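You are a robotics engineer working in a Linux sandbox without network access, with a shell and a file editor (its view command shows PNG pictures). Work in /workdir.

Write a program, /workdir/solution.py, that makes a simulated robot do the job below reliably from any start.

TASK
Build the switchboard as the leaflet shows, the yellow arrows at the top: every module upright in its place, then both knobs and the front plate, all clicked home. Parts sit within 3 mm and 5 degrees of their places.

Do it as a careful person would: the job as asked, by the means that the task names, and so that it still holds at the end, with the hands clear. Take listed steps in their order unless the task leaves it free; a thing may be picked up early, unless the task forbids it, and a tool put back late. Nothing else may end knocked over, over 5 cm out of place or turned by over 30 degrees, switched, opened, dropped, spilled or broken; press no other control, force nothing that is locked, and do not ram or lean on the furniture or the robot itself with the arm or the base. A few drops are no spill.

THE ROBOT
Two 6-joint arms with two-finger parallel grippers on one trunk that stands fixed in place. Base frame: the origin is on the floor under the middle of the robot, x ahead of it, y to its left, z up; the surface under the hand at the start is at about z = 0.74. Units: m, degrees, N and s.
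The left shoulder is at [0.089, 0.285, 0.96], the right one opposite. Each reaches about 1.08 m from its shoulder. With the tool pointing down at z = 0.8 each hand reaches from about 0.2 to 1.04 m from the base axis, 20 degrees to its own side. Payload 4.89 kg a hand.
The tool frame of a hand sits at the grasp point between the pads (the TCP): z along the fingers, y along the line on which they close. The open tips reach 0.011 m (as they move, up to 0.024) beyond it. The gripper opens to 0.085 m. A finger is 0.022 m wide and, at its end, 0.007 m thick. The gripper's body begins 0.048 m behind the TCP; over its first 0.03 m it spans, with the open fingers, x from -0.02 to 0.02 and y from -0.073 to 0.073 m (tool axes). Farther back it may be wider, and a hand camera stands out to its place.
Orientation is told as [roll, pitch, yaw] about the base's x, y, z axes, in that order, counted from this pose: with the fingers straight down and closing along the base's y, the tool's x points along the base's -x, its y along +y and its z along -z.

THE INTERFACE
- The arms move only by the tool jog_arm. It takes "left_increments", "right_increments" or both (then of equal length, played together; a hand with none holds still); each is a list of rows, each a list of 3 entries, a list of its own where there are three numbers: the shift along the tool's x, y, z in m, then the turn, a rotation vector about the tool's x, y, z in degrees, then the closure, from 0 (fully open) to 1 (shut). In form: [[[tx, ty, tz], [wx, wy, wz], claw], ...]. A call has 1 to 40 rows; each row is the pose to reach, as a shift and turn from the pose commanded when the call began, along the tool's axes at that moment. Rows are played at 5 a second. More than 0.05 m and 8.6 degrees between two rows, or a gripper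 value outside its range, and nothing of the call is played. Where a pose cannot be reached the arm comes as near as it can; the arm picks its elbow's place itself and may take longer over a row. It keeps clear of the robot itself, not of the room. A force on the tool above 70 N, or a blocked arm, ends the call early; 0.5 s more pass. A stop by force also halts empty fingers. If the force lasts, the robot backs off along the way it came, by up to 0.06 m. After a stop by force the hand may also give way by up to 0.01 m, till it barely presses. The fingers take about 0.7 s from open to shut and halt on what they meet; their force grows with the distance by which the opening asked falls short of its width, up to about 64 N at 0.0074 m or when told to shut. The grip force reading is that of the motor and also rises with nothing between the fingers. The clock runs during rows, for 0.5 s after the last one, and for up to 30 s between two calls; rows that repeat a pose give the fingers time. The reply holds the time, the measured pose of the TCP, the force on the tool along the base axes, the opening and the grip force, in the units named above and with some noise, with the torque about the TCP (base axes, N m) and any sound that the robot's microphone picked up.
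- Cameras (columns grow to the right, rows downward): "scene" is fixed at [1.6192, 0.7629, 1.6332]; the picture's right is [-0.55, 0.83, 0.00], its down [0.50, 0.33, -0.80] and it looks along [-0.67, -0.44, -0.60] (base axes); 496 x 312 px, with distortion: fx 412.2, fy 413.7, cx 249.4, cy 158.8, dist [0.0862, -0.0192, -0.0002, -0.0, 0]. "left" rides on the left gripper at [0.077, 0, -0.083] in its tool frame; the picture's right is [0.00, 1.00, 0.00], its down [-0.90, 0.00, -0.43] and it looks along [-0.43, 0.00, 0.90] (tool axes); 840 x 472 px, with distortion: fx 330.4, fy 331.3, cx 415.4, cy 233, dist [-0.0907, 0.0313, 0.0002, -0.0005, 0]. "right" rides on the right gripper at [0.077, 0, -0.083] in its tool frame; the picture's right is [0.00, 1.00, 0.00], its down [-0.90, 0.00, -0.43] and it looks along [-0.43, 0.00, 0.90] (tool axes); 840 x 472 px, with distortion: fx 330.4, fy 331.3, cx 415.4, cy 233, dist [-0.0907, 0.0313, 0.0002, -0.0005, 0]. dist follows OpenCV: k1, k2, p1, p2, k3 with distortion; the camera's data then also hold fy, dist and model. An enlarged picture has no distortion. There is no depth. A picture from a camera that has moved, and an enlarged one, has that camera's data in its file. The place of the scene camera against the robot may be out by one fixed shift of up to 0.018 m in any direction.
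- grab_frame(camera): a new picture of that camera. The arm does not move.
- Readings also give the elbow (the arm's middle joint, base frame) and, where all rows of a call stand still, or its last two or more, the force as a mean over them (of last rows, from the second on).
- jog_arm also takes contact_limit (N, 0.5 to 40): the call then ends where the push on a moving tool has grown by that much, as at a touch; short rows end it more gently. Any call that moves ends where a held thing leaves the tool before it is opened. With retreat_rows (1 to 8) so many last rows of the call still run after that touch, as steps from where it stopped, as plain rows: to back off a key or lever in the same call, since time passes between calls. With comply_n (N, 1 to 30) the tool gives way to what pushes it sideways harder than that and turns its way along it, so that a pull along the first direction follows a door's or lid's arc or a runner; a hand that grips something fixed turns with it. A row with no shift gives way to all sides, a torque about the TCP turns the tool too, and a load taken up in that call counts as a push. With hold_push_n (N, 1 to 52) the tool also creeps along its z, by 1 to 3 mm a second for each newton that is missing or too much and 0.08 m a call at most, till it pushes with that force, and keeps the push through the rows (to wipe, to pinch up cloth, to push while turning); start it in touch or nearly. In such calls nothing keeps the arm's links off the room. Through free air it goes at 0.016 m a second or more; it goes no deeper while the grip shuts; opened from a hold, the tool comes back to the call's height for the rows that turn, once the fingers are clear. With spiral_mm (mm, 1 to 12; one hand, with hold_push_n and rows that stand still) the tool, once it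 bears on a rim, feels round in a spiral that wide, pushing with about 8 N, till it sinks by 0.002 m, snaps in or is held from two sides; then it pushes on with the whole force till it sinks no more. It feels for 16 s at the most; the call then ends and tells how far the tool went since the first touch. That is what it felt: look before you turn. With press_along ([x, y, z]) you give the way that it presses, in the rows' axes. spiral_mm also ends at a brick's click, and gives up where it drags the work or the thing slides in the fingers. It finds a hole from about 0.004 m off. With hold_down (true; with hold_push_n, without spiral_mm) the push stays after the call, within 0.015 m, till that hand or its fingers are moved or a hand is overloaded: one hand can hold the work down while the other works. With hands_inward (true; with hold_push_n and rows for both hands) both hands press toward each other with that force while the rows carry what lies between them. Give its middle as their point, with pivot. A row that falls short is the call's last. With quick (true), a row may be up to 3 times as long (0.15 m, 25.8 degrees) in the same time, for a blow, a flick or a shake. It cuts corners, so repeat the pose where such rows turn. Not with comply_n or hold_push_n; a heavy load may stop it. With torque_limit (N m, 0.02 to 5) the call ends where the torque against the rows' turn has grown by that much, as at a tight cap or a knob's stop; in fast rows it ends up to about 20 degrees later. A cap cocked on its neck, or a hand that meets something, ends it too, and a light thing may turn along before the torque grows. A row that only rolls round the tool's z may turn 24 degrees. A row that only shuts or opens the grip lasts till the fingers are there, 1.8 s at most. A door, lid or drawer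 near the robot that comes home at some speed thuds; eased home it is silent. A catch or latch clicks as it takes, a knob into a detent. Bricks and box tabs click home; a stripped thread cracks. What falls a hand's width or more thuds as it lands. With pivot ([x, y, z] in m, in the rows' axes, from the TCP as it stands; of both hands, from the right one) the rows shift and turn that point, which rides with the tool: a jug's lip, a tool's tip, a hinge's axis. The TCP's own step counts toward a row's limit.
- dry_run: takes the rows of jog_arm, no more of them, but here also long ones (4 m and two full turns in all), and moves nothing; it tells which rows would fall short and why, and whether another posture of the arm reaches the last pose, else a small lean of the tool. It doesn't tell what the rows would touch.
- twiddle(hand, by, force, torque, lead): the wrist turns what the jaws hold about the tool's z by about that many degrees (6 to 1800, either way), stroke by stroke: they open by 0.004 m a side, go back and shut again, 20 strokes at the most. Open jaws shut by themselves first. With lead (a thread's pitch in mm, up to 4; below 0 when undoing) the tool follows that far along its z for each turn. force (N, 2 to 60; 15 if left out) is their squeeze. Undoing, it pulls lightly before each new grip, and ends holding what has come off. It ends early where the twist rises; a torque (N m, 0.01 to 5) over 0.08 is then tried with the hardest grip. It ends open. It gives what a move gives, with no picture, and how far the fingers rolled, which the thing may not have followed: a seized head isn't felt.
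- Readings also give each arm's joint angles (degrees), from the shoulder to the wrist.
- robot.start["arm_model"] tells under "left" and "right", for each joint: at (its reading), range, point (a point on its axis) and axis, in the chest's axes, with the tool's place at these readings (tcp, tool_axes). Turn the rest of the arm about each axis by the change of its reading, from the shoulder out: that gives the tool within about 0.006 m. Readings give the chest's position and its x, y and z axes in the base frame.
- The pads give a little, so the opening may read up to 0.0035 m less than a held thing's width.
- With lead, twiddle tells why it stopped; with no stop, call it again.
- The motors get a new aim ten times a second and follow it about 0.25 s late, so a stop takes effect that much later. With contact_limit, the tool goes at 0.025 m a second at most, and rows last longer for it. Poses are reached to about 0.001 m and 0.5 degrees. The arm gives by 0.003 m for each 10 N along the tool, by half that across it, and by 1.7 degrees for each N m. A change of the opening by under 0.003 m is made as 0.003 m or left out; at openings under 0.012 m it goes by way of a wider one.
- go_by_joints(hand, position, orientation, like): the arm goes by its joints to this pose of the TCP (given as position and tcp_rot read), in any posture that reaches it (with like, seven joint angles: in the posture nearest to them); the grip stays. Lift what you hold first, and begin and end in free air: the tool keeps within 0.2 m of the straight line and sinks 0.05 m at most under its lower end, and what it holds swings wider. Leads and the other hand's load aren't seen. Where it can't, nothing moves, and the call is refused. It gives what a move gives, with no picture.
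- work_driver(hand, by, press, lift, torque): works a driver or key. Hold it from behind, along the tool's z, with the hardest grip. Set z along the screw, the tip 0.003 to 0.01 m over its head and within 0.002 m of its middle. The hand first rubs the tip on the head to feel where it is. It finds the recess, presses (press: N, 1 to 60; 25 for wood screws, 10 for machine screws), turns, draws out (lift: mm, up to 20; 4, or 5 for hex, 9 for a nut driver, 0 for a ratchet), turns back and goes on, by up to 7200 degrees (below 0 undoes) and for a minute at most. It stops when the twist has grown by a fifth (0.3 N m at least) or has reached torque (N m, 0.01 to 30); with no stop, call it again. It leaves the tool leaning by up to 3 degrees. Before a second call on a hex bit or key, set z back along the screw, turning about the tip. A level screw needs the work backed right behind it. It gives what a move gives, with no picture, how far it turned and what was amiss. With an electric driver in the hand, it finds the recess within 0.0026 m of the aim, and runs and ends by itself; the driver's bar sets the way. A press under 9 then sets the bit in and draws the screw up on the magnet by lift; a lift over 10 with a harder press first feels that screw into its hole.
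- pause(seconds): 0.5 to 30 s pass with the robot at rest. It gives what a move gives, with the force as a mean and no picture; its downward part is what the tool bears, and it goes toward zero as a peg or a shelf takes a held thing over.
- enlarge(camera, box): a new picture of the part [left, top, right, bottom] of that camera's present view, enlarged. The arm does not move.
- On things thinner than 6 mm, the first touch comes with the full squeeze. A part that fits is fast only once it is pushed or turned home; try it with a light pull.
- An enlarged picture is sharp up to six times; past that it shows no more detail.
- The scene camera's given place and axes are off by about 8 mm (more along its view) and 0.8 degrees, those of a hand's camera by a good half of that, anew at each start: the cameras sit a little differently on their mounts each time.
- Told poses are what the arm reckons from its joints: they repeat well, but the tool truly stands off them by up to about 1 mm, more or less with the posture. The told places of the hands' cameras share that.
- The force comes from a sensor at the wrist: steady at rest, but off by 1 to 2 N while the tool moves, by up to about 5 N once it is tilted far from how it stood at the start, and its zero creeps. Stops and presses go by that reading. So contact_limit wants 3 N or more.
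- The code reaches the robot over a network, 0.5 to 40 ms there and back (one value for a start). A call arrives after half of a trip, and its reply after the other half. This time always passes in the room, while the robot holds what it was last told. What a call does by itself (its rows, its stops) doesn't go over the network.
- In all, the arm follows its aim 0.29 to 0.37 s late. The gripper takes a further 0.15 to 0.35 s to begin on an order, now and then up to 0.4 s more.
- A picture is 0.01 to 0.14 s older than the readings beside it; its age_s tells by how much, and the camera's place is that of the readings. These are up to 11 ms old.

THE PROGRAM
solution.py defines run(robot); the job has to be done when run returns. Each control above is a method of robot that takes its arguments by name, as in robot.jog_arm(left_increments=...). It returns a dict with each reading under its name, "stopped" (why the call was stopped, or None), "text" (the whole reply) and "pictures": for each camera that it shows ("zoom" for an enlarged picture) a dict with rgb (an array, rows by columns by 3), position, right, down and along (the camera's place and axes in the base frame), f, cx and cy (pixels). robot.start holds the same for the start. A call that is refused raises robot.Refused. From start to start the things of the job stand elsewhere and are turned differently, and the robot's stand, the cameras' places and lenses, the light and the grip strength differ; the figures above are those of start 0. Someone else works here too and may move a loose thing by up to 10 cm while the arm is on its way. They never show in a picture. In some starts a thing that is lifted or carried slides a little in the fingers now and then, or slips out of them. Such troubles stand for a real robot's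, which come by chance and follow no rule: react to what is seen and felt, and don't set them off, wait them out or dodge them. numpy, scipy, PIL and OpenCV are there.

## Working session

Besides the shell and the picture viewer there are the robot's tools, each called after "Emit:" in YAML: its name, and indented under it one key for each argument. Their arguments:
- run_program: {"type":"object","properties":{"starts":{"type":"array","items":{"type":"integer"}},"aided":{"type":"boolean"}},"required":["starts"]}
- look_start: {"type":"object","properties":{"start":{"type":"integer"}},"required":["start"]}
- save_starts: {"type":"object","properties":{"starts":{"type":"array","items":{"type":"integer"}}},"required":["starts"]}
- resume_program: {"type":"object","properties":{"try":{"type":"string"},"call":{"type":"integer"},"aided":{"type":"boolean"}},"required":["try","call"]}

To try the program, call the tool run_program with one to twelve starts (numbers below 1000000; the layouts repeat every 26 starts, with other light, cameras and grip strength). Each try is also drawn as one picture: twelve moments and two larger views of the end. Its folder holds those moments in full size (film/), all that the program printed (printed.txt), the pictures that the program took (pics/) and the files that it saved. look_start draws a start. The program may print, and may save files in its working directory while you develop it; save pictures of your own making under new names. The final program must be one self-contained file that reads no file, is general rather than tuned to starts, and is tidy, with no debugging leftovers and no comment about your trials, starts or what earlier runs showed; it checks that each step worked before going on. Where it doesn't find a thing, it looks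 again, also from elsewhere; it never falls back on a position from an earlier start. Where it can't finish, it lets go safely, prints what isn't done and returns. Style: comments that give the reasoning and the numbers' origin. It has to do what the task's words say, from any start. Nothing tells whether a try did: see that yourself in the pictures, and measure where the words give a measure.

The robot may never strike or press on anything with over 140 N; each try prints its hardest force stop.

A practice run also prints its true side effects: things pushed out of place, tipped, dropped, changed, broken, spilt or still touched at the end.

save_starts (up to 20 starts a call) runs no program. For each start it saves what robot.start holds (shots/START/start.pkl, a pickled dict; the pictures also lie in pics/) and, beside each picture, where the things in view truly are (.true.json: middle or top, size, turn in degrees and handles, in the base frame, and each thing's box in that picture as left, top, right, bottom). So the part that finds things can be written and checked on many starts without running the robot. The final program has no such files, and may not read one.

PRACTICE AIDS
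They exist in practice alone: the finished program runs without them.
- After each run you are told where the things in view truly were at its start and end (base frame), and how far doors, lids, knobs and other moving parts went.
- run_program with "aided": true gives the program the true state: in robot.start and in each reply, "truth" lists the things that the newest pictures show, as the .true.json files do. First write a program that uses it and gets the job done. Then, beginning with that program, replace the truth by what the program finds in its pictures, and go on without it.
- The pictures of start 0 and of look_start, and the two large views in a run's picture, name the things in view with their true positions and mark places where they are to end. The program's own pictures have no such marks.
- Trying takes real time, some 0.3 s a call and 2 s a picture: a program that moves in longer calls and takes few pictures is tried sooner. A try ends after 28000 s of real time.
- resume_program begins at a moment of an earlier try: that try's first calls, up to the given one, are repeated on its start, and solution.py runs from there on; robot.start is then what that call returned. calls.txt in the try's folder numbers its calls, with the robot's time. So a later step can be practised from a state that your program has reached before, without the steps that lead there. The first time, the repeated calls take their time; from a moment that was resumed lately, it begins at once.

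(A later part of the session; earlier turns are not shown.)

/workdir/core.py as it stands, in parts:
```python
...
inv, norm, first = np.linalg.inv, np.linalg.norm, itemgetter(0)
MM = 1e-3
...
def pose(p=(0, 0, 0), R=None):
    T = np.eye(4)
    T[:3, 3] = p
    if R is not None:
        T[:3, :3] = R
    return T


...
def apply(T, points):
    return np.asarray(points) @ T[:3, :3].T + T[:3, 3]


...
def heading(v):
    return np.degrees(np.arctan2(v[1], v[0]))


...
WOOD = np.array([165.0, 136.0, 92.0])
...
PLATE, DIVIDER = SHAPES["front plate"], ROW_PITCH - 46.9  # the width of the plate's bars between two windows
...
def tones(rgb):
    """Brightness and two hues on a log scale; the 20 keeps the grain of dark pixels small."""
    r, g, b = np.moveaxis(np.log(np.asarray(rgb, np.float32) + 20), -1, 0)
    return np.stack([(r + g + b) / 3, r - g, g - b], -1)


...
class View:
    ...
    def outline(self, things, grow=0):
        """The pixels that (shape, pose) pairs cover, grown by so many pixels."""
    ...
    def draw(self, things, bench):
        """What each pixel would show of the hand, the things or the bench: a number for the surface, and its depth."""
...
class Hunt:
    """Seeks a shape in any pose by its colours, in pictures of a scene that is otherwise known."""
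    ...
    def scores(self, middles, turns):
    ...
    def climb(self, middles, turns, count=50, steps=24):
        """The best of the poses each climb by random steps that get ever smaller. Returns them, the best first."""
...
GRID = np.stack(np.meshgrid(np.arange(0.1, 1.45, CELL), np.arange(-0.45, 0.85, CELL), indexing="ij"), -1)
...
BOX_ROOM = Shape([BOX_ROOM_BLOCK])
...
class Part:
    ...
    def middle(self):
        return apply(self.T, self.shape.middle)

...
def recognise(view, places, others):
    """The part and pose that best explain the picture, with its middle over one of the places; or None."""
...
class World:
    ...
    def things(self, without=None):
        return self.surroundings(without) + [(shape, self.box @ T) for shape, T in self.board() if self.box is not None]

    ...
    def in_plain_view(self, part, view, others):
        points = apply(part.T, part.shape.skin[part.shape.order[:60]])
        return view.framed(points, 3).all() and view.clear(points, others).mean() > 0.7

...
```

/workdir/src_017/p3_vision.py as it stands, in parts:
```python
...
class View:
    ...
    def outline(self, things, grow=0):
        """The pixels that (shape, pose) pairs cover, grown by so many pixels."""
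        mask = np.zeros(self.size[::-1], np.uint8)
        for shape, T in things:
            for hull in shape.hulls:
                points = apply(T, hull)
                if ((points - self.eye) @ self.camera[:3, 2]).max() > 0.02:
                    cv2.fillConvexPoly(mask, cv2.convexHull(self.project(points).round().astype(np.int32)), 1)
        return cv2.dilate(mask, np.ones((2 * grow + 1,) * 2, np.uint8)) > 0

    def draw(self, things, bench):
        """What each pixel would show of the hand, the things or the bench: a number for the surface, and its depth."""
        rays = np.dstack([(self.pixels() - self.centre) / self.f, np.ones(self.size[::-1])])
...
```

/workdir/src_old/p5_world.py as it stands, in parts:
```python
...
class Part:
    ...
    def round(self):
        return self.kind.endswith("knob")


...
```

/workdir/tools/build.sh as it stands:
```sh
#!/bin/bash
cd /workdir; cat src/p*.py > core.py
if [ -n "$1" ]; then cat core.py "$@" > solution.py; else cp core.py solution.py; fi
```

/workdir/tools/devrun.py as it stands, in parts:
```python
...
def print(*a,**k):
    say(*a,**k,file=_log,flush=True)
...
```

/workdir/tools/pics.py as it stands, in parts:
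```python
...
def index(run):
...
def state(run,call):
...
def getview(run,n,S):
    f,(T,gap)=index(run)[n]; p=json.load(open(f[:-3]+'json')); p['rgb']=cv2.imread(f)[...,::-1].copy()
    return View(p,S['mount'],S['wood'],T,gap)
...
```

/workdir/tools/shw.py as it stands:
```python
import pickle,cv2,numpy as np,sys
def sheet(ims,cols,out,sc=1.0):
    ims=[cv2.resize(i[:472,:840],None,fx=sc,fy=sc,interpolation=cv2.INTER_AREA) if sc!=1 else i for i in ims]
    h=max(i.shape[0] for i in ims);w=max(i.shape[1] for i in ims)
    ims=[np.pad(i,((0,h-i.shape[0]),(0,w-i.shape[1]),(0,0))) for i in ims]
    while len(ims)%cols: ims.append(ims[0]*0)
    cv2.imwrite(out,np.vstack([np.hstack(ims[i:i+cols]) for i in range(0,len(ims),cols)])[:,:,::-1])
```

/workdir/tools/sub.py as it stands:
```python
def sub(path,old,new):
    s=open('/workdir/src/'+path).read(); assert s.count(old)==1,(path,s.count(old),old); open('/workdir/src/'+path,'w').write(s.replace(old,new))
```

```bash
cd /workdir && grep -v '^  #' runs/018_start21/log.txt | awk '/== front plate/{p=1} p' | cut -c1-200 | head -40; echo; grep -v '^  #' runs/018_start25/log.txt | awk '/== front plate/{p=1} p' | cut -c1-200 | head -40; grep -n "plate" runs/018_start21/log.txt | head -5;  grep -n "plate" runs/018_start25/log.txt | head -5
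```

```text
== front plate
seen front plate 0.9707602339181286 1.2901544773431373
took front plate [1.0999 0.4348 0.7685] 0.0195 50.6 48
Trouble: stopped in row 13 (left hand): the held thing left the tool; the commanded pose is now the measured one
box [0.94 0.98] [ 0.6277 -0.077 ] -0.09
astray front plate [0.7591 0.3217 0.7551] [0.8443 0.1875 0.805 ] [ 0.6328 -0.3985  0.6639] 0.0 0.15 0
astray front plate [0.7591 0.2867 0.7651] [0.864  0.2714 0.8545] [ 0.509  -0.4647  0.7245] 0.0 0.23 0
astray front plate [0.7491 0.3267 0.7801] [0.8789 0.2739 0.8556] [ 0.5696 -0.3657  0.7361] 0.0 0.0 0
astray front plate [0.7591 0.2867 0.7951] [0.8658 0.2567 0.9517] [ 0.4069 -0.1826  0.895 ] 0.0 0.0 0
recover True ['front plate']
plate 24.5 0.0 [1.4439 0.8422 0.7646]
plate 0 0.0 [1.4481 0.8484 0.7401]
stock [] missing ['front plate']
astray front plate [1.0341 0.4225 0.7601] [1.1542 0.4679 0.8639] [0.2984 0.4596 0.8365] 0.0 0.47 0
astray front plate [0.7841 0.3325 0.7501] [0.779  0.4139 0.6692] [0.1338 0.8569 0.4978] 1.16 0.06 -473
astray front plate [0.8041 0.3525 0.7501] [0.8082 0.529  0.7995] [-0.3511  0.8353  0.4231] 0.0 0.17 0
astray front plate [0.8441 0.3875 0.7551] [0.8542 0.4502 0.6797] [0.682  0.5427 0.4903] 0.9 0.05 -272
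astray front plate [1.0961 0.4006 0.7601] [1.2    0.4528 0.8656] [ 0.5078 -0.162   0.8461] 0.0 0.16 0
astray front plate [1.1161 0.4206 0.7601] [1.1618 0.4446 0.681 ] [ 0.8061 -0.2646  0.5293] 0.0 0.21 0
astray front plate [1.0461 0.4406 0.7601] [1.1159 0.4911 0.6754] [ 0.8617 -0.0329  0.5064] 0.0 0.12 0
astray front plate [1.1361 0.4356 0.7601] [1.2336 0.4116 0.9117] [ 0.3387 -0.0287  0.9405] 0.0 0.0 0
Trouble: no front plate is to be seen
box [0.9  0.92] [ 0.206  -0.1585] -0.0
astray front plate [1.0961 0.4047 0.7601] [1.203  0.459  0.8556] [0.5204 0.012  0.8538] 0.0 0.28 0
astray front plate [1.1161 0.4247 0.7601] [1.1719 0.4174 0.8429] [ 0.4258 -0.3186  0.8469] 0.0 0.2 0
astray front plate [1.0561 0.4547 0.7601] [1.1119 0.4049 0.9055] [ 0.5214 -0.049   0.8519] 0.0 0.21 0
astray front plate [1.0761 0.4747 0.7601] [1.1711 0.4413 0.9112] [ 0.342  -0.1534  0.9271] 0.0 0.0 0
recover True ['front plate']
plate 24.5 0.0 [1.4285 0.8681 0.7646]
plate 0 0.0 [1.4479 0.8417 0.7401]
stock [] missing ['front plate']
astray front plate [1.0344 0.4224 0.7601] [1.1457 0.4708 0.8793] [0.3458 0.5528 0.7582] 0.0 0.59 0
astray front plate [0.7844 0.3324 0.7551] [0.8657 0.366  0.6491] [0.7179 0.5852 0.3769] 0.72 0.23 -269
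astray front plate [0.8044 0.3524 0.7551] [0.7873 0.5373 0.7977] [-0.355   0.8377  0.415 ] 0.0 0.14 0
astray front plate [0.8444 0.3874 0.7551] [0.867  0.453  0.6569] [0.6789 0.5888 0.4387] -1.17 0.04 -666
astray front plate [1.0961 0.4006 0.7601] [1.209  0.444  0.8583] [ 0.5026 -0.1116  0.8573] 0.0 0.21 0
astray front plate [1.1161 0.4206 0.7601] [1.1988 0.4369 0.6858] [0.7676 0.3451 0.5401] 0.0 0.06 0
astray front plate [1.0461 0.4406 0.7601] [1.1314 0.4789 0.6613] [ 0.8595 -0.0027  0.5111] 0.0 0.11 0
astray front plate [1.1361 0.4356 0.7601] [1.2291 0.4117 0.9117] [ 0.342  -0.1534  0.9271] 0.0 0.0 0
Trouble: no front plate is to be seen

== front plate
seen front plate 0.9817813765182186 -0.2769883047656916
took front plate [1.084  0.1305 0.7677] 0.0195 57.7 43
held front plate 0.75 [3.6912 0.6136 0.33  ] [-0.5138  3.5262  0.1892]
put 0.05538121977588517
seen front plate 0.9815384615384616 0.7610362347588279
took front plate [0.6153 0.1261 0.7443] 0.0195 58.0 0
Trouble: stopped in row 12 (left hand): the held thing left the tool; the commanded pose is now the measured one
box [0.9  0.86] [0.2574 0.2331] -0.09
astray front plate [0.6155 0.2646 0.7599] [0.6842 0.3038 0.7492] [-0.3033  0.3933  0.868 ] 0.1 0.16 -74798
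astray front plate [0.6355 0.3246 0.7599] [0.6989 0.2625 0.7299] [-0.0476  0.0069  0.9988] -0.06 0.14 -84216
astray front plate [0.6405 0.3596 0.7499] [0.6804 0.4031 0.7124] [-0.0846  0.7395  0.6678] -1.41 0.11 -67154
astray front plate [0.7305 0.2346 0.7599] [0.7552 0.2572 0.7402] [ 0.1733 -0.1278  0.9765] 0.11 0.15 -52781
recover True ['front plate']
plate 24.5 0.3088942307692308 [0.6804 0.2605 0.7644]
plate 0 0.2587616822429907 [0.6791 0.2543 0.7399]
stock [] missing ['front plate']
astray front plate [0.7694 0.2597 0.8049] [0.7656 0.1638 0.716 ] [ 0.3394 -0.6962  0.6326] -0.43 0.19 -13484
astray front plate [0.7844 0.3347 0.7899] [0.7363 0.3957 0.7499] [-0.4029  0.764   0.5039] 0.4 0.17 -3364
astray front plate [0.7594 0.3347 0.7949] [0.6108 0.3158 0.9083] [-0.6651  0.1657  0.7281] 0.0 0.0 0
astray front plate [0.7244 0.2697 0.7599] [0.5621 0.3451 0.7631] [-0.8338  0.1491  0.5316] 0.0 0.0 0
astray front plate [1.0443 0.1106 0.7599] [1.1573 0.161  0.8645] [0.4281 0.0011 0.9038] 0.0 0.39 0
astray front plate [1.0693 0.1106 0.7599] [1.1642 0.0764 0.6887] [ 0.6918 -0.3491  0.6321] 0.0 0.12 0
astray front plate [1.0943 0.1056 0.7599] [1.1523 0.0689 0.9014] [ 0.319  -0.2076  0.9247] 0.0 0.31 0
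astray front plate [1.0343 0.1706 0.7599] [1.1185 0.146  0.9061] [0.3455 0.1713 0.9226] 0.0 0.46 0
Trouble: no front plate is to be seen
box [0.89 0.85] [0.028  0.0383] -0.03
astray front plate [1.0357 0.1726 0.7599] [1.1306 0.2179 0.8661] [ 0.524  -0.2007  0.8278] 0.0 0.27 0
astray front plate [1.0407 0.1176 0.7649] [1.1144 0.1119 0.8394] [ 0.3881 -0.3733  0.8426] 0.0 0.35 0
astray front plate [1.0707 0.1176 0.7649] [1.1234 0.0672 0.8908] [ 0.2409 -0.3276  0.9136] 0.0 0.0 0
astray front plate [1.0607 0.1726 0.7599] [1.154  0.1395 0.9134] [ 0.2077 -0.5811  0.7869] 0.0 0.0 0
recover True ['front plate']
plate 24.5 0.3159851301115242 [0.6795 0.2606 0.7644]
plate 0 0.25992990654205606 [0.6791 0.2544 0.7399]
stock [] missing ['front plate']
astray front plate [0.7644 0.2647 0.8049] [0.6026 0.2455 0.827 ] [-0.8247  0.0767  0.5604] 0.0 0.13 0
astray front plate [0.7694 0.3297 0.7949] [0.6287 0.3788 0.9007] [-0.6729  0.1223  0.7295] 0.0 0.0 0
astray front plate [0.7494 0.2147 0.7999] [0.6247 0.104  0.8963] [-0.5905 -0.3864  0.7086] 0.0 0.0 0
astray front plate [0.7644 0.2897 0.8299] [0.6127 0.341  0.8543] [-0.7562  0.1983  0.6235] 0.0 0.39 0
astray front plate [1.0493 0.1106 0.7599] [1.1521 0.1774 0.8536] [0.4666 0.0644 0.8821] 0.0 0.22 0
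33:plate 24.5 0.9225922592259226 [1.1011 0.4356 0.7646]
34:stock [('front plate', [1.101, 0.436, 0.769], 1), ('five-pin insert', [0.485, 0.068, 0.756], 1), ('power switch', [0.546, 0.108, 0.758], 1), ('bell push', [0.62, 0.209, 0.751], 0), ('two-way switch', [0.563, -0.024, 0.751], 0), ('light switch', [0.636, 0.07, 0.751], 0), ('light switch', [0.655, 0.117, 0.758], 1), ('light switch', [0.69, 0.25, 0.751], 0), ('charger', [0.728, 0.348, 0.75], 0), ('fan regulator', [0.728, 0.189, 0.762], 1), ('five-pin insert', [0.76, 0.094, 0.756], 1), ('light switch', [0.808, 0.038, 0.758], 1), ('two-way switch', [0.815, 0.124, 0.758], 1), ('light switch', [0.881, 0.047, 0.758], 1), ('dimmer', [0.953, 0.114, 0.762], 1), ('white knob', [0.894, 0.491, 0.748], 1), ('black knob', [1.015, 0.579, 0.748], 1)] missing []
487:== front plate
491:seen front plate 0.9707602339181286 1.2901544773431373
495:took front plate [1.0999 0.4348 0.7685] 0.0195 50.6 48
33:plate 24.5 0.9468479604449939 [1.0843 0.1306 0.7644]
34:stock [('front plate', [1.084, 0.131, 0.768], 1), ('power switch', [0.403, 0.225, 0.757], 1), ('light switch', [0.454, 0.156, 0.757], 1), ('dimmer', [0.495, 0.231, 0.762], 1), ('light switch', [0.539, 0.129, 0.75], 0), ('light switch', [0.618, 0.253, 0.757], 1), ('two-way switch', [0.624, 0.158, 0.757], 1), ('two-way switch', [0.413, 0.001, 0.757], 1), ('bell push', [0.517, -0.092, 0.75], 0), ('light switch', [0.634, 0.085, 0.757], 1), ('charger', [0.691, -0.018, 0.75], 0), ('light switch', [0.699, 0.117, 0.757], 1), ('five-pin insert', [0.78, 0.083, 0.756], 1), ('five-pin insert', [0.789, -0.008, 0.756], 1), ('fan regulator', [0.875, 0.056, 0.762], 1), ('white knob', [1.007, 0.333, 0.748], 1), ('black knob', [1.083, 0.305, 0.748], 1)] missing []
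471:== front plate
474:seen front plate 0.9817813765182186 -0.2769883047656916
478:took front plate [1.084  0.1305 0.7677] 0.0195 57.7 43
```

View /workdir/runs/018_start21/film.png

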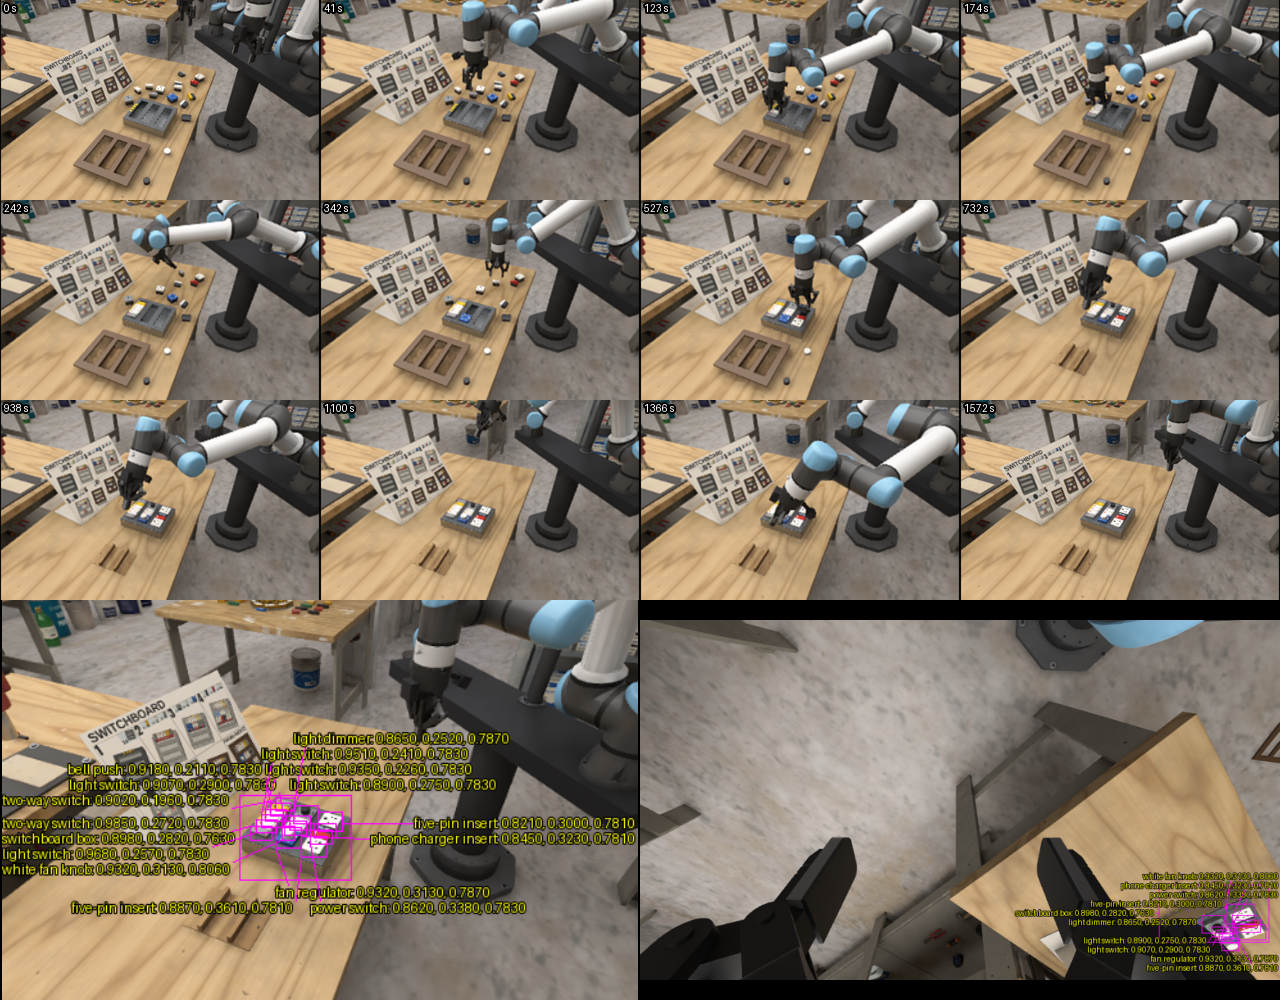

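View /workdir/runs/018_start25/film.png

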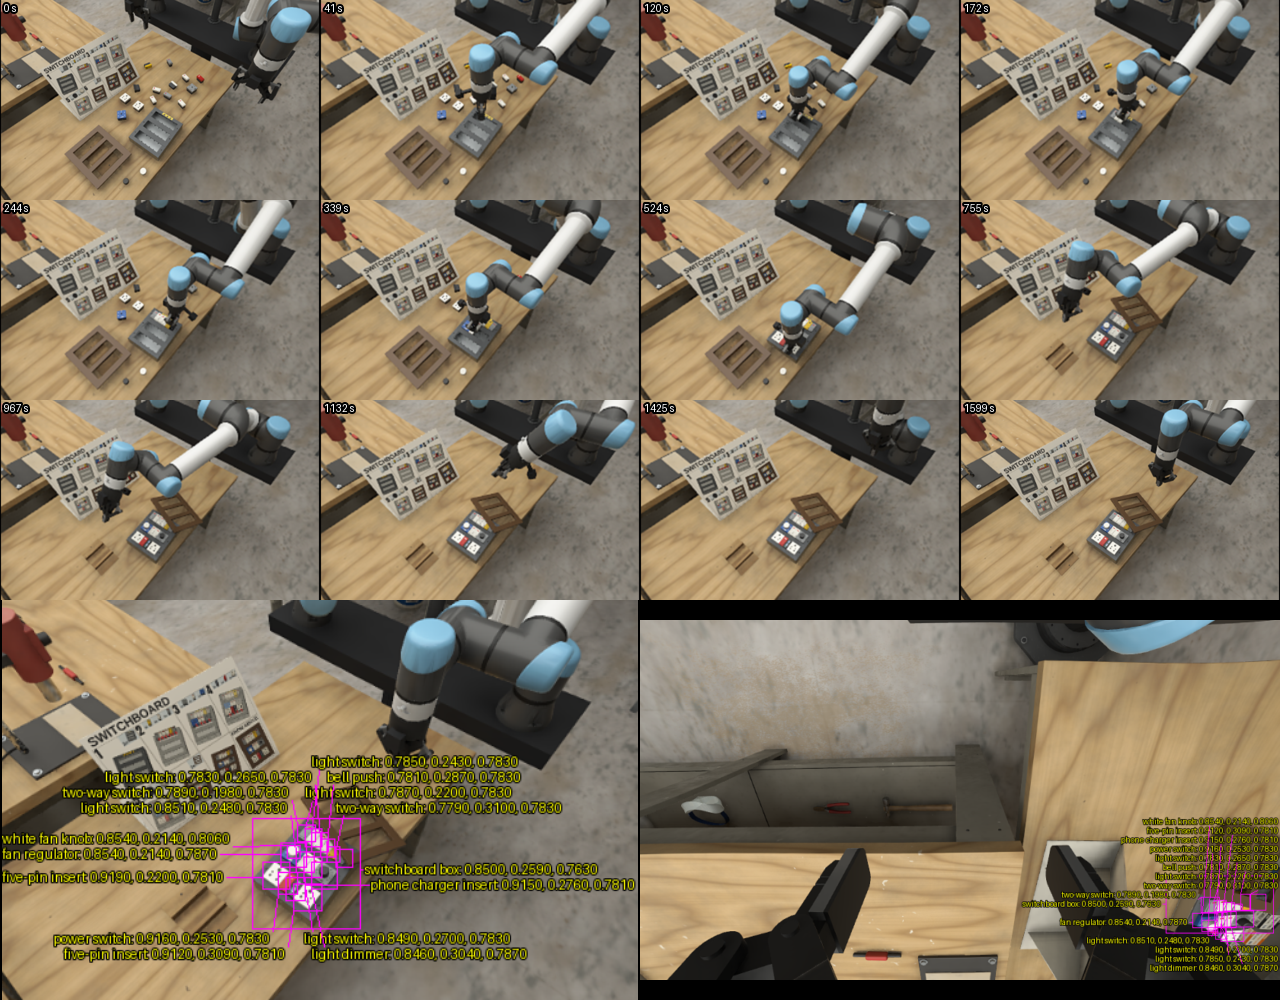

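```bash
cd /workdir && awk '/^  #16[0-9] /{p=1} p{print} /^  #208 /{exit}' runs/018_start15/log.txt | grep -v "^astray" | cut -c1-220 | grep -v "^  #.* F .*0.0$" | head -70; grep stock runs/018_start15/log.txt | cut -c1-900
```

```text
  #161 look
  #164 295.3 1 [0.0004 0.0002 0.0005]  [0.5489, 0.2871, 0.7866] [0.2, -0.1, -90.9] F [0.8, 0.5, 0.6] [-0.03, 0.13, 0.0] 0.0448 34.8
took fan regulator [0.5484 0.2862 0.763 ] 0.0448 34.8 0
  #165 296.3 2 [-0.0001  0.0003 -0.075 ]  [0.5488, 0.2871, 0.8623] [0.1, -0.1, -90.9] F [0.3, 0.7, -0.9] [-0.09, 0.03, 0.0] 0.0448 34.3
  #166 299.3 12 [-0.1862  0.3232 -0.0014]  [0.8695, 0.0963, 0.8637] [0.3, -0.1, -83.7] F [-0.2, 0.3, -0.7] [-0.05, -0.03, 0.0] 0.0448 34.2
  #167 look
held fan regulator 0.9 [0.382  0.0102 0.7587] [ 0.0144 -0.2672 -0.0413]
box [0.91 0.96] [ 0.5201 -0.2378] -0.24
  #168 300.6 2 [-0.0012 -0.0003  0.0133]  [0.8693, 0.0951, 0.8508] [0.2, 0.3, -84.2] F [0.4, 0.0, -0.2] [0.0, 0.07, 0.0] 0.0448 34.4
settled 0 [-0.1305 -0.0277 -0.0166] [ 0.1409 -0.0836]
  #169 303.5 12 [-0.0002 -0.0001  0.041 ] {'contact_limit': 5} [0.8697, 0.0948, 0.8135] [0.2, 0.3, -84.2] F [0.5, 0.4, 1.3] [-0.06, 0.06, 0.01] 0.0448 34.6 stopped in row 12 (left hand): the force on the tool changed by 
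proud 1.1409209150836652
  #170 304.9 1 [-0. -0.  0.]  [0.8697, 0.0948, 0.8136] [0.2, 0.3, -84.2] F [0.3, 0.4, 0.8] [-0.07, 0.06, 0.0] 0.0448 57.3
  #171 307.3 9 [ 0. -0.  0.] {'hold_push_n': 50} [0.8696, 0.0947, 0.8122] [0.4, 0.1, -84.1] F [-11.6, 5.1, 49.0] [0.0, 0.63, 0.04] 0.0448 58.3 heard: snap
pushed -0.15907908491630263
  #173 311.2 3 [ 0.0006 -0.0008 -0.0504]  [0.8688, 0.0952, 0.8341] [0.3, 0.2, -84.1] F [-0.1, 0.2, -0.2] [-0.04, 0.0, 0.0] 0.0516 0.1
== light switch
  #175 314.6 8 [-0.1039 -0.2093  0.0249]  [0.6707, -0.0283, 0.8373] [0.0, 36.2, -87.3] F [1.5, 0.0, 1.2] [-0.12, 0.15, 0.11] 0.0568 0.1
  #176 look
  #178 look
Trouble: the light switch isn't where it was
  #180 324.6 2 [-0.0193  0.0001 -0.0334]  [0.6709, -0.0204, 0.8812] [0.1, -30.0, 93.0] F [1.3, 0.0, 0.8] [-0.07, 0.17, 0.08] 0.0568 0.1
  #181 326.6 7 [-0.0672  0.0002 -0.0993]  [0.6704, -0.0112, 1.0004] [0.1, 0.0, 90.2] F [0.2, 0.3, -0.4] [-0.03, 0.04, 0.0] 0.0568 0.1
  #182 look
  #183 329.1 9 [-0.1708 -0.1953  0.032 ]  [0.865, 0.1598, 0.9673] [0.1, 0.0, 90.2] F [0.4, 0.0, -0.3] [-0.01, 0.07, 0.01] 0.0568 0.1
  #184 look
box [0.9  0.99] [ 0.1786 -0.248 ] 0.05
recover True []
  #186 look
  #189 342.4 1 [-0.0002  0.0001 -0.0006]  [0.5428, 0.1039, 0.7656] [-0.7, 47.9, -29.1] F [1.0, 0.6, 2.1] [-0.23, -0.06, 0.05] 0.0388 0.2
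  #190 343.7 1 [ 0. -0.  0.]  [0.5427, 0.1039, 0.7656] [-0.7, 47.9, -29.1] F [1.2, 0.6, 1.8] [-0.22, -0.03, 0.07] 0.0568 0.1
Trouble: the fingers didn't close on the light switch
  #193 347.2 3 [ 0.0436  0.0003 -0.039 ]  [0.5982, 0.0729, 0.8813] [0.4, 48.1, -28.4] F [2.1, 0.7, 1.5] [-0.2, 0.1, 0.12] 0.0568 0.1
  #195 look
  #196 352.4 10 [-0.2103  0.1915  0.0328]  [0.8836, 0.1296, 0.9672] [-0.1, 0.0, -30.1] F [0.1, 0.1, 0.4] [-0.02, 0.01, 0.0] 0.0568 0.1
  #197 look
box [0.97 0.96] [ 0.3232 -0.2396] 0.01
recover True []
  #199 look
Trouble: the light switch isn't where it was
  #201 362.6 2 [-0.0193 -0.0001 -0.0331]  [0.6705, -0.0205, 0.8814] [-0.1, -30.2, 92.8] F [0.4, 0.2, 0.4] [-0.07, 0.04, 0.02] 0.0568 0.1
  #203 look
  #204 367.1 9 [-0.1706 -0.1952  0.0323]  [0.8655, 0.159, 0.9672] [0.0, 0.2, 90.0] F [-0.1, 0.1, -0.5] [0.0, -0.01, 0.01] 0.0568 0.1
  #205 look
box [0.91 0.98] [-0.3386  0.3244] -0.01
recover True []
  #206 371.9 10 [0.1776 0.1955 0.1253]  [0.6692, -0.0183, 0.8422] [-0.2, -29.8, 92.9] F [1.7, 0.2, 1.2] [-0.12, 0.2, 0.11] 0.0568 0.1
  #207 look
Trouble: the light switch isn't where it was
  #208 373.6 1 [ 0. -0.  0.]  [0.6693, -0.0182, 0.8422] [-0.2, -29.8, 92.9] F [1.6, 0.0, 1.4] [-0.11, 0.2, 0.1] 0.0568 0.1
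stock [('front plate', [1.084, 0.13, 0.769], 1), ('bell push', [0.298, 0.218, 0.751], 0), ('fan regulator', [0.31, 0.32, 0.763], 1), ('five-pin insert', [0.323, 0.104, 0.757], 1), ('five-pin insert', [0.439, 0.322, 0.757], 1), ('power switch', [0.445, 0.225, 0.751], 0), ('light switch', [0.521, 0.116, 0.751], 0), ('light switch', [0.536, 0.186, 0.758], 1), ('two-way switch', [0.579, 0.264, 0.758], 1), ('light switch', [0.601, 0.075, 0.758], 1), ('light switch', [0.616, 0.174, 0.758], 1), ('two-way switch', [0.514, 0.037, 0.758], 1), ('light switch', [0.667, 0.043, 0.751], 0), ('dimmer', [0.778, -0.027, 0.763], 1), ('charger', [0.86, 0.313, 0.751], 0), ('white knob', [0.936, 0.276, 0.749], 1), ('black knob', [1.033, 0.302, 0.749], 1)] missing []
stock [('five-pin insert', [0.324, 0.104, 0.757], 1), ('five-pin insert', [0.439, 0.321, 0.757], 1), ('power switch', [0.445, 0.225, 0.751], 0), ('dimmer', [0.778, -0.027, 0.763], 1), ('charger', [0.86, 0.313, 0.751], 0), ('white knob', [0.937, 0.276, 0.749], 1), ('black knob', [1.034, 0.302, 0.749], 1), ('light switch', [0.556, 0.078, 0.751], 0), ('light switch', [0.668, 0.043, 0.751], 0), ('front plate', [1.084, 0.13, 0.769], 1)] missing []
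stock [('five-pin insert', [0.323, 0.104, 0.757], 1), ('five-pin insert', [0.438, 0.321, 0.757], 1), ('power switch', [0.445, 0.225, 0.751], 0), ('dimmer', [0.778, -0.027, 0.763], 1), ('charger', [0.86, 0.313, 0.751], 0), ('white knob', [0.937, 0.276, 0.749], 1), ('black knob', [1.034, 0.302, 0.749], 1), ('light switch', [0.556, 0.078, 0.751], 0), ('light switch', [0.667, 0.043, 0.751], 0), ('front plate', [1.084, 0.131, 0.769], 1)] missing []
```

```bash
cd /workdir/tools && python3 - <<'E'
from pics import *
print([n for n in index('018_start15') if 165<n<215])
E
```

```text
[167, 176, 178, 182, 184, 186, 195, 197, 199, 203, 205, 207, 211, 213]
```

```bash
cd /workdir/tools && python3 pics.py 018_start15 3 0.55 176 178 182 186 195 199 && awk '/^  #185 /{p=1} p{print} /^  #192 /{exit}' ../runs/018_start15/log.txt | cut -c1-220
```

```text
  #185 336.4 20 [0.0848 0.2687 0.1453]  [0.5969, 0.0749, 0.8228] [-0.1, 47.6, -29.2] F [1.8, 0.1, 1.8] [-0.18, 0.04, 0.05] 0.0568 0.0
  #186 look
  #187 338.8 3 [-0.0011 -0.0011  0.0488]  [0.5655, 0.0911, 0.7889] [0.2, 48.1, -28.4] F [2.4, 0.9, 1.7] [-0.25, 0.11, 0.16] 0.0568 0.0
  #188 341.0 8 [ 0.     -0.0001  0.0349] {'contact_limit': 5} [0.5421, 0.1037, 0.7654] [0.2, 48.1, -28.4] F [1.8, 0.3, 2.0] [-0.19, 0.03, 0.07] 0.0568 0.0
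  #189 342.4 1 [-0.0002  0.0001 -0.0006]  [0.5428, 0.1039, 0.7656] [-0.7, 47.9, -29.1] F [1.0, 0.6, 2.1] [-0.23, -0.06, 0.05] 0.0388 0.2
  #190 343.7 1 [ 0. -0.  0.]  [0.5427, 0.1039, 0.7656] [-0.7, 47.9, -29.1] F [1.2, 0.6, 1.8] [-0.22, -0.03, 0.07] 0.0568 0.1
  #191 345.2 4 [-0.0002 -0.0008 -0.0851]  [0.5982, 0.0727, 0.8226] [0.4, 48.2, -28.4] F [1.7, 0.6, 1.5] [-0.22, 0.06, 0.1] 0.0568 0.0
Trouble: the fingers didn't close on the light switch
  #192 346.0 1 [ 0. -0.  0.]  [0.5982, 0.0728, 0.8225] [0.4, 48.2, -28.4] F [1.5, 0.9, 1.5] [-0.23, 0.04, 0.11] 0.0568 0.0
```

View /workdir/view/a.png

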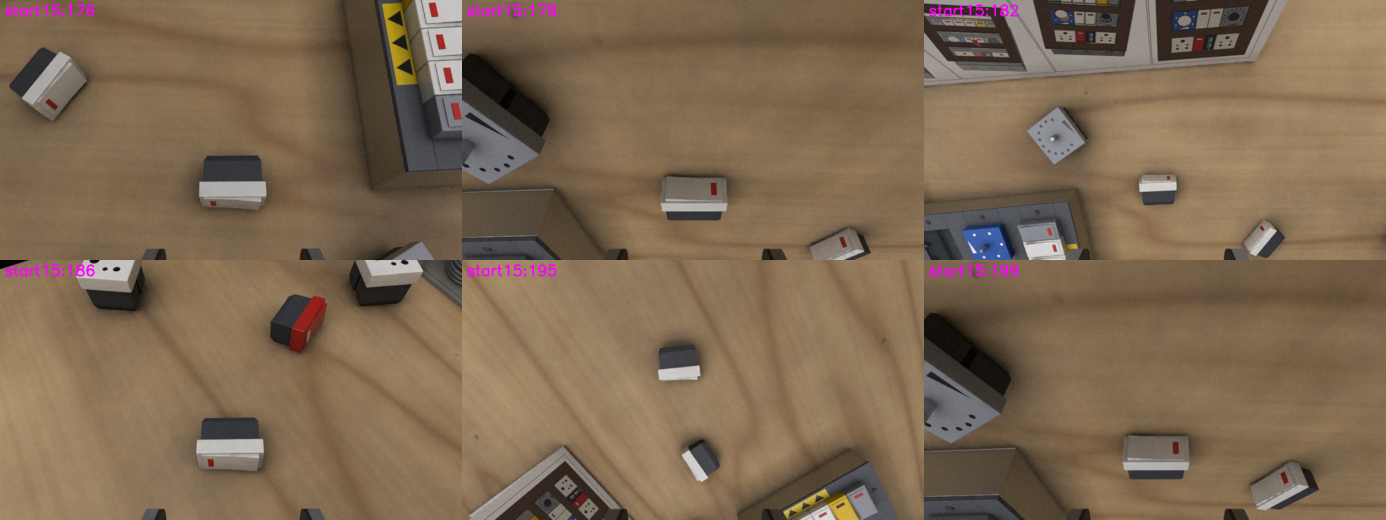

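```bash
cd /workdir/tools && cat vis.py | head -40; cat > c1.py <<'E'
from pics import *
import core
run='018_start15'
for n in (176,178,182,199,207):
    w,S=state(run,173)
    v=getview(run,n,S)
    part=min(w.loose,key=lambda p:norm(p.middle[:2]-[0.667,0.043]))
    w.loose.remove(part)
    places = np.pad(GRID[:5, :5].reshape(-1, 2) - GRID[2, 2], [(0, 0), (0, 1)]) + [*part.middle[:2], w.bench]
    J=core.judge; out=[]
    def judge(p,views,others,reaches):
        e=J(p,views,others,reaches)
        if reaches[0]==2: out.append((round(e),p.kind,p.T[:3,2].round(1).tolist(),round(p.match,2),round(p.share,2)))
        return e
    core.judge=judge
    f=core.recognise(v,places,w.things()); core.judge=J
    print(n,f and (f.kind,f.T[:3,2].round(2)),sorted(out,reverse=True)[:4])
E
python3 c1.py
```

```text
import sys; sys.path.insert(0,'/workdir'); sys.path.insert(0,'/workdir/tools')
from core import *
import pickle,json,glob
from shw import sheet
def draw(view,things,im=None,col=(0,255,0),others=()):
    im=view.rgb.copy() if im is None else im
    for shape,T in things:
        P=apply(T,shape.rim); s=view.clear(P,[(shape,T)]+list(others))
        for u,v in view.project(P[s]): cv2.circle(im,(int(round(u*16)),int(round(v*16))),16,col,-1,cv2.LINE_AA,4)
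    return im
def rest_pose(shape,R,x,y,z=0.74):
    T=pose([0,0,0],R); c=apply(T,shape.middle); T[:3,3]=[x-c[0],y-c[1],z-apply(T,shape.corners)[:,2].min()]; return T
NAMES={'phone charger insert':'charger','light dimmer':'dimmer','white fan knob':'white knob','black dimmer knob':'black knob'}
def undist(pic):
    p=dict(pic); K=np.array([[p['f'],0,p['cx']],[0,p['fy'],p['cy']],[0,0,1]]);K2=K.copy();K2[1,1]=p['f']
    p['rgb']=cv2.undistort(p['rgb'],K,np.array(p['dist']),None,K2); return p
def truth(s):
    th={}
    for c in ['scene','right','left']:
        for t in json.load(open(f'/workdir/shots/{s%26}/pics/000_{c}.true.json'))['things']:
            t['name']=NAMES.get(t['name'],t['name']); th[(t['name'],tuple(t['centre']))]=t
    return list(th.values())
def load_setup(path):
    S=pickle.load(open(path,'rb'))
    V=[View(d,S['mount'],WOOD,d['T'],OPEN) for d in S['views']]
    wood=np.median([v.wood for v in V[:7]],0)
    V=[View(d,S['mount'],wood,d['T'],OPEN) for d in S['views']]
    W=World(); W.map_bench(V[:7]); W.box=S['box'].copy(); W.box[2,3]=0.74
    return W,V,S
def compare(W,s):
    used=set()
    for t in truth(s):
        if t['name'] not in SHAPES: continue
        c=np.array(t['centre']); p=min(W.loose,key=lambda p:norm(p.middle-c)); d=norm(p.middle-c)
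        if d>0.015: print('  MISSING',t['name'],c); continue
        used.add(id(p))
        dy=wrap(heading(p.T[:3,1])-90-t['yaw']) if not p.round else 0
        bad=p.kind!=t['name'] or abs(dy)>4 or d>0.004 or p.upright!=(t['tilt']<10)
        if bad or p.match<1.1: print('  ','BAD' if bad else 'low',t['name'],p.kind,c,((p.middle-c)*1e3).round(1),round(dy,1),t['tilt'],round(p.match,2),round(p.share,2))
    for p in W.loose:
176 ('light switch', array([ 0.05, -0.99,  0.09])) [(4996, 'light switch', [0.0, -1.0, 0.1], np.float64(2.92), np.float64(0.76)), (4996, 'light switch', [0.0, -1.0, 0.1], np.float64(2.92), np.float64(0.76)), (2966, 'two-way switch', [0.0, -1.0, 0.1], np.float64(1.6), np.float64(0.76)), (2904, 'light switch', [-0.1, -1.0, 0.1], np.float64(2.48), np.float64(0.45))]
178 ('light switch', array([ 0.05, -0.99,  0.09])) [(4962, 'light switch', [0.0, -1.0, 0.1], np.float64(2.73), np.float64(0.97)), (4962, 'light switch', [0.0, -1.0, 0.1], np.float64(2.73), np.float64(0.97)), (4962, 'light switch', [0.0, -1.0, 0.1], np.float64(2.73), np.float64(0.97)), (469, 'white knob', [0.0, 0.0, 1.0], np.float64(1.89), np.float64(0.26))]
182 ('light switch', array([ 0.05, -0.99,  0.09])) [(5095, 'light switch', [0.1, -1.0, 0.1], np.float64(2.77), np.float64(0.8)), (5073, 'light switch', [0.1, -1.0, 0.1], np.float64(2.77), np.float64(0.79)), (3137, 'light switch', [-0.1, -1.0, 0.1], np.float64(2.31), np.float64(0.54)), (3043, 'two-way switch', [0.1, -1.0, 0.1], np.float64(1.48), np.float64(0.8))]
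199 ('light switch', array([ 0.05, -0.99,  0.09])) [(4946, 'light switch', [0.0, -1.0, 0.1], np.float64(2.73), np.float64(0.96)), (4928, 'light switch', [0.0, -1.0, 0.1], np.float64(2.73), np.float64(0.96)), (4894, 'light switch', [0.0, -1.0, 0.1], np.float64(2.73), np.float64(0.95)), (434, 'white knob', [0.0, 0.0, 1.0], np.float64(1.84), np.float64(0.26))]
207 ('light switch', array([ 0.05, -0.99,  0.09])) [(5094, 'light switch', [0.0, -1.0, 0.1], np.float64(2.77), np.float64(0.99)), (5092, 'light switch', [0.0, -1.0, 0.1], np.float64(2.77), np.float64(0.99)), (5073, 'light switch', [0.0, -1.0, 0.1], np.float64(2.77), np.float64(0.98)), (536, 'white knob', [0.0, 0.0, 1.0], np.float64(1.82), np.float64(0.32))]
```

```bash
cd /workdir/tools && cat > c2.py <<'E'
from pics import *
run='018_start15'; ims=[]
for n in (176,178,182,199,207):
    w,S=state(run,173)
    v=getview(run,n,S)
    part=min(w.loose,key=lambda p:norm(p.middle[:2]-[0.667,0.043]))
    w.loose.remove(part)
    places = np.pad(GRID[:5, :5].reshape(-1, 2) - GRID[2, 2], [(0, 0), (0, 1)]) + [*part.middle[:2], w.bench]
    f=recognise(v,places,w.things())
    others=w.things()+[(BOX_ROOM,w.box)]
    own, per_mm = [(f.shape, f.T)], v.f * MM / norm(f.middle - v.eye)
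    around = v.outline(own, int(12 * per_mm)) & ~v.outline(own + others + v.hand, int(3 * per_mm))
    print(n,w.in_plain_view(f,v,others),(v.woodiness[around]>0.01).mean(),v.wood,S['wood'],np.median(v.rgb[around],0), np.median((v.tones-tones(WOOD))[around],0))
    ims.append(np.dstack([np.uint8(255*(v.woodiness>0.01))]*3)//2+v.rgb//2)
sheet(ims,3,'/workdir/view/a.png',0.5)
E
python3 c2.py
```

```text
176 True 1.0 [128. 105.  79.] [155. 129.  99.] [119.  97.  73.] [-0.06699681 -0.00278568 -0.00036097]
178 True nan [131. 107.  80.] [155. 129.  99.] [nan nan nan] [nan nan nan]
182 True 1.0 [155. 129.  97.] [155. 129.  99.] [144. 118.  88.] [-0.07270479  0.0051918  -0.00011563]
199 True nan [128. 105.  78.] [155. 129.  99.] [nan nan nan] [nan nan nan]
207 True nan [123. 101.  75.] [155. 129.  99.] [nan nan nan] [nan nan nan]/workdir/tools/c2.py:13: RuntimeWarning: Mean of empty slice.
  print(n,w.in_plain_view(f,v,others),(v.woodiness[around]>0.01).mean(),v.wood,S['wood'],np.median(v.rgb[around],0), np.median((v.tones-tones(WOOD))[around],0))
numpy/_core/_methods.py:144: RuntimeWarning: invalid value encountered in scalar divide
  ret = ret.dtype.type(ret / rcount)
numpy/_core/fromnumeric.py:3860: RuntimeWarning: Mean of empty slice.
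  return _methods._mean(a, axis=axis, dtype=dtype,
numpy/_core/_methods.py:136: RuntimeWarning: invalid value encountered in divide
  ret = um.true_divide(
```

View /workdir/view/a.png

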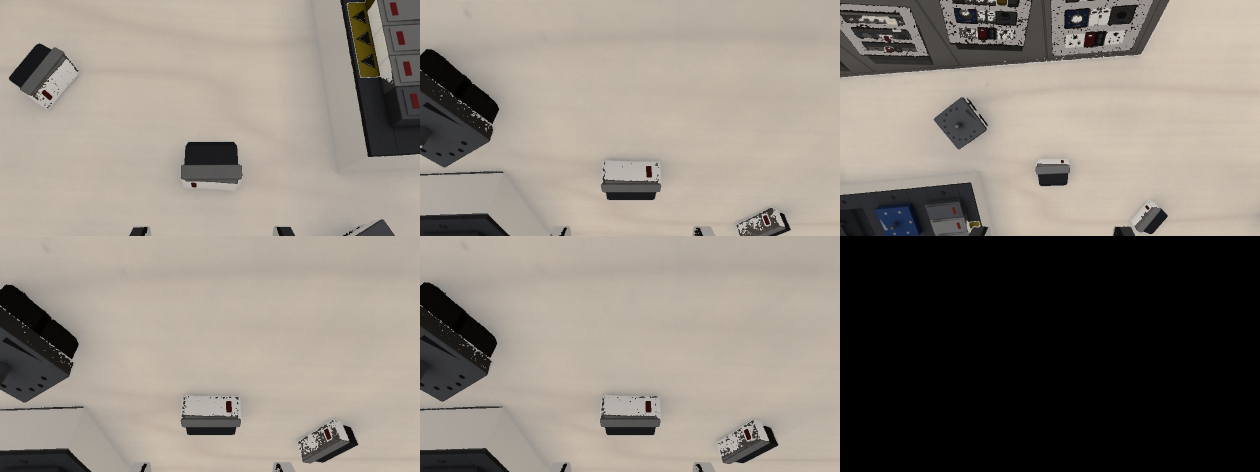

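```bash
cd /workdir && cp -r src src_018 && cat tools/sub.py && cd tools && python3 - <<'E'
from sub import sub
sub('p3_vision.py','''                points = apply(T, hull)
                if ((points - self.eye) @ self.camera[:3, 2]).max() > 0.02:
                    cv2.fillConvexPoly''','''                points = apply(T, hull)
                ahead = (points - self.eye) @ self.camera[:3, 2:3] - 0.02
                a, b = np.nonzero((ahead > 0) & (ahead <= 0).T)  # what reaches behind the camera is cut off
                cuts = points[a] + (points[b] - points[a]) * ahead[a] / (ahead[a] - ahead[b])
                points = np.vstack([points[ahead[:, 0] > 0], cuts])
                if len(points):
                    cv2.fillConvexPoly''')
E
cd .. && tools/build.sh tools/devrun.py && cd tools && python3 c2.py 2>&1 | cut -c1-100; python3 -c "
from pics import *
print([n for n in index('018_start25') if 358<n<402])"; python3 pics.py 018_start25 4 0.45 363 367 369 371 373 375 377 379 381 383 385 387
```

```text
def sub(path,old,new):
    s=open('/workdir/src/'+path).read(); assert s.count(old)==1,(path,s.count(old),old); open('/workdir/src/'+path,'w').write(s.replace(old,new))
176 True 1.0 [128. 105.  79.] [155. 129.  99.] [119.  97.  73.] [-0.06699681 -0.00278568 -0.00036097
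178 True 1.0 [131. 107.  80.] [155. 129.  99.] [130. 105.  77.] [-1.9190073e-02  7.7009201e-05  1.32
182 True 1.0 [155. 129.  97.] [155. 129.  99.] [144. 118.  88.] [-0.07270479  0.0051918  -0.00011563
199 True 1.0 [128. 105.  78.] [155. 129.  99.] [127. 103.  75.] [-0.01720381  0.00463152  0.00893259
207 True 1.0 [123. 101.  75.] [155. 129.  99.] [122.  98.  72.] [-0.02271557  0.00647116  0.00984335
[363, 365, 367, 369, 371, 373, 375, 377, 379, 381, 383, 385, 387, 389, 391, 393, 395, 397, 399]
```

View /workdir/view/a.png

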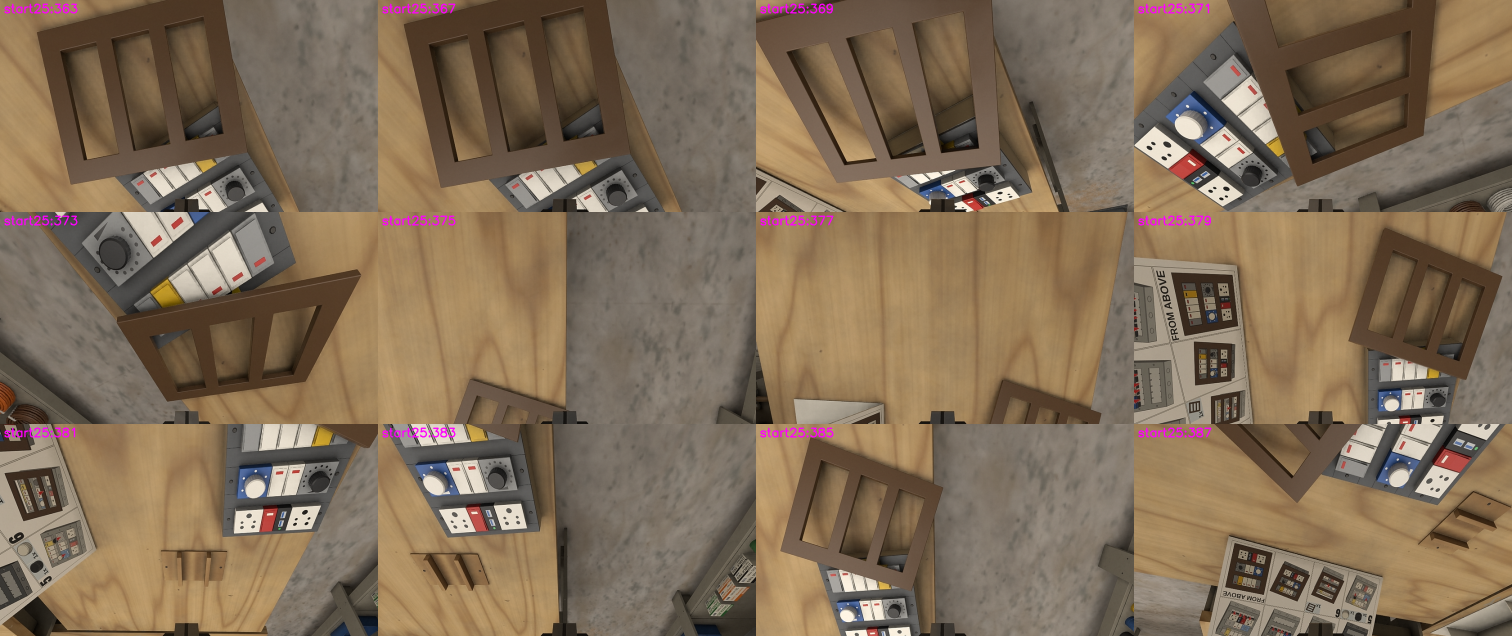

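```bash
cd /workdir/tools && cat > c3.py <<'E'
from pics import *
import time
run='018_start25'
w,S=state(run,360)
V=[getview(run,n,S) for n in (375,377,379,381,383,385,387)]
things=w.things()
t=time.time()
h=Hunt(PLATE,V,things,w.bench); print(time.time()-t)
ims=[]
for v,e in zip(V,h.evidence):
    m=np.clip(e[0,2]*40+128,0,255).astype(np.uint8); ims.append(np.dstack([m]*3))
r=np.random.default_rng(0); n=60000
mid=np.array([0.7354,0.2947,w.bench+0.035])+r.normal(size=(n,3))*[0.06,0.06,0.02]
turns=Rotation.from_euler('xyz',r.normal(size=(n,3))*[0.3,0.3,10])
t=time.time(); m,R=h.climb(mid,turns); print(time.time()-t)
sc=h.scores(m,R)
for k in range(0,50,5): print(sc[k],m[k],R[k].as_matrix()[:,2],heading(R[k].as_matrix()[:,0]))
T=pose(m[0],R[0].as_matrix())@pose(-PLATE.middle)
p=Part('front plate',T,True); print(judge(p,h.views,things,(8,5,3,2,1.2,0.8)),p.share,p.match,p.middle,p.T[:3,2])
ims.append(draw(V[2],[(PLATE,p.T)])); ims.append(draw(V[5],[(PLATE,p.T)]))
sheet(ims,3,'/workdir/view/a.png',0.5)
E
python3 c3.py
```

```text
3.468003749847412
8.091686248779297
0.00580434746077739 [0.68075123 0.2607938  0.77615755] [-0.34160849  0.108406    0.93356938] -18.610406537807673
0.00563708338272346 [0.67919986 0.26152559 0.77608153] [-0.29753541  0.12614656  0.94634017] -19.21435020981947
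0.0053676875096037215 [0.67790259 0.2616611  0.78005021] [-0.25860769  0.03472067  0.96535824] -18.99331912119041
0.00515172432693848 [0.6784928  0.26257388 0.77746367] [-0.22746494  0.07412454  0.97096099] -19.20780182078024
0.0046606931380332286 [0.67867179 0.26233468 0.7784789 ] [-0.22369289  0.0772316   0.97159496] 160.5420254327199
0.0028181069066931636 [0.68545721 0.25343917 0.76570533] [-0.14475847  0.09534183  0.98486289] 154.56900416252992
0.002370072621480033 [0.68578046 0.25837952 0.78693585] [-0.14539437 -0.06304599  0.98736299] 154.91187281965827
0.0022567742140305403 [0.68712522 0.25198604 0.75580748] [-0.04420855  0.161046    0.98595628] -24.933526682454982
0.0018943803454531311 [0.68414838 0.26253628 0.74775351] [0.07869506 0.01249772 0.99682039] 161.116891031893
0.000661767219252347 [0.67383679 0.25299735 0.75384728] [0.2384151  0.03979273 0.97034776] -27.557355107708283
135422.15197548937 0.8578916715200932 1.4384699352052825 [0.67940825 0.26133666 0.77811558] [-0.33457804  0.10718115  0.93625303]
```

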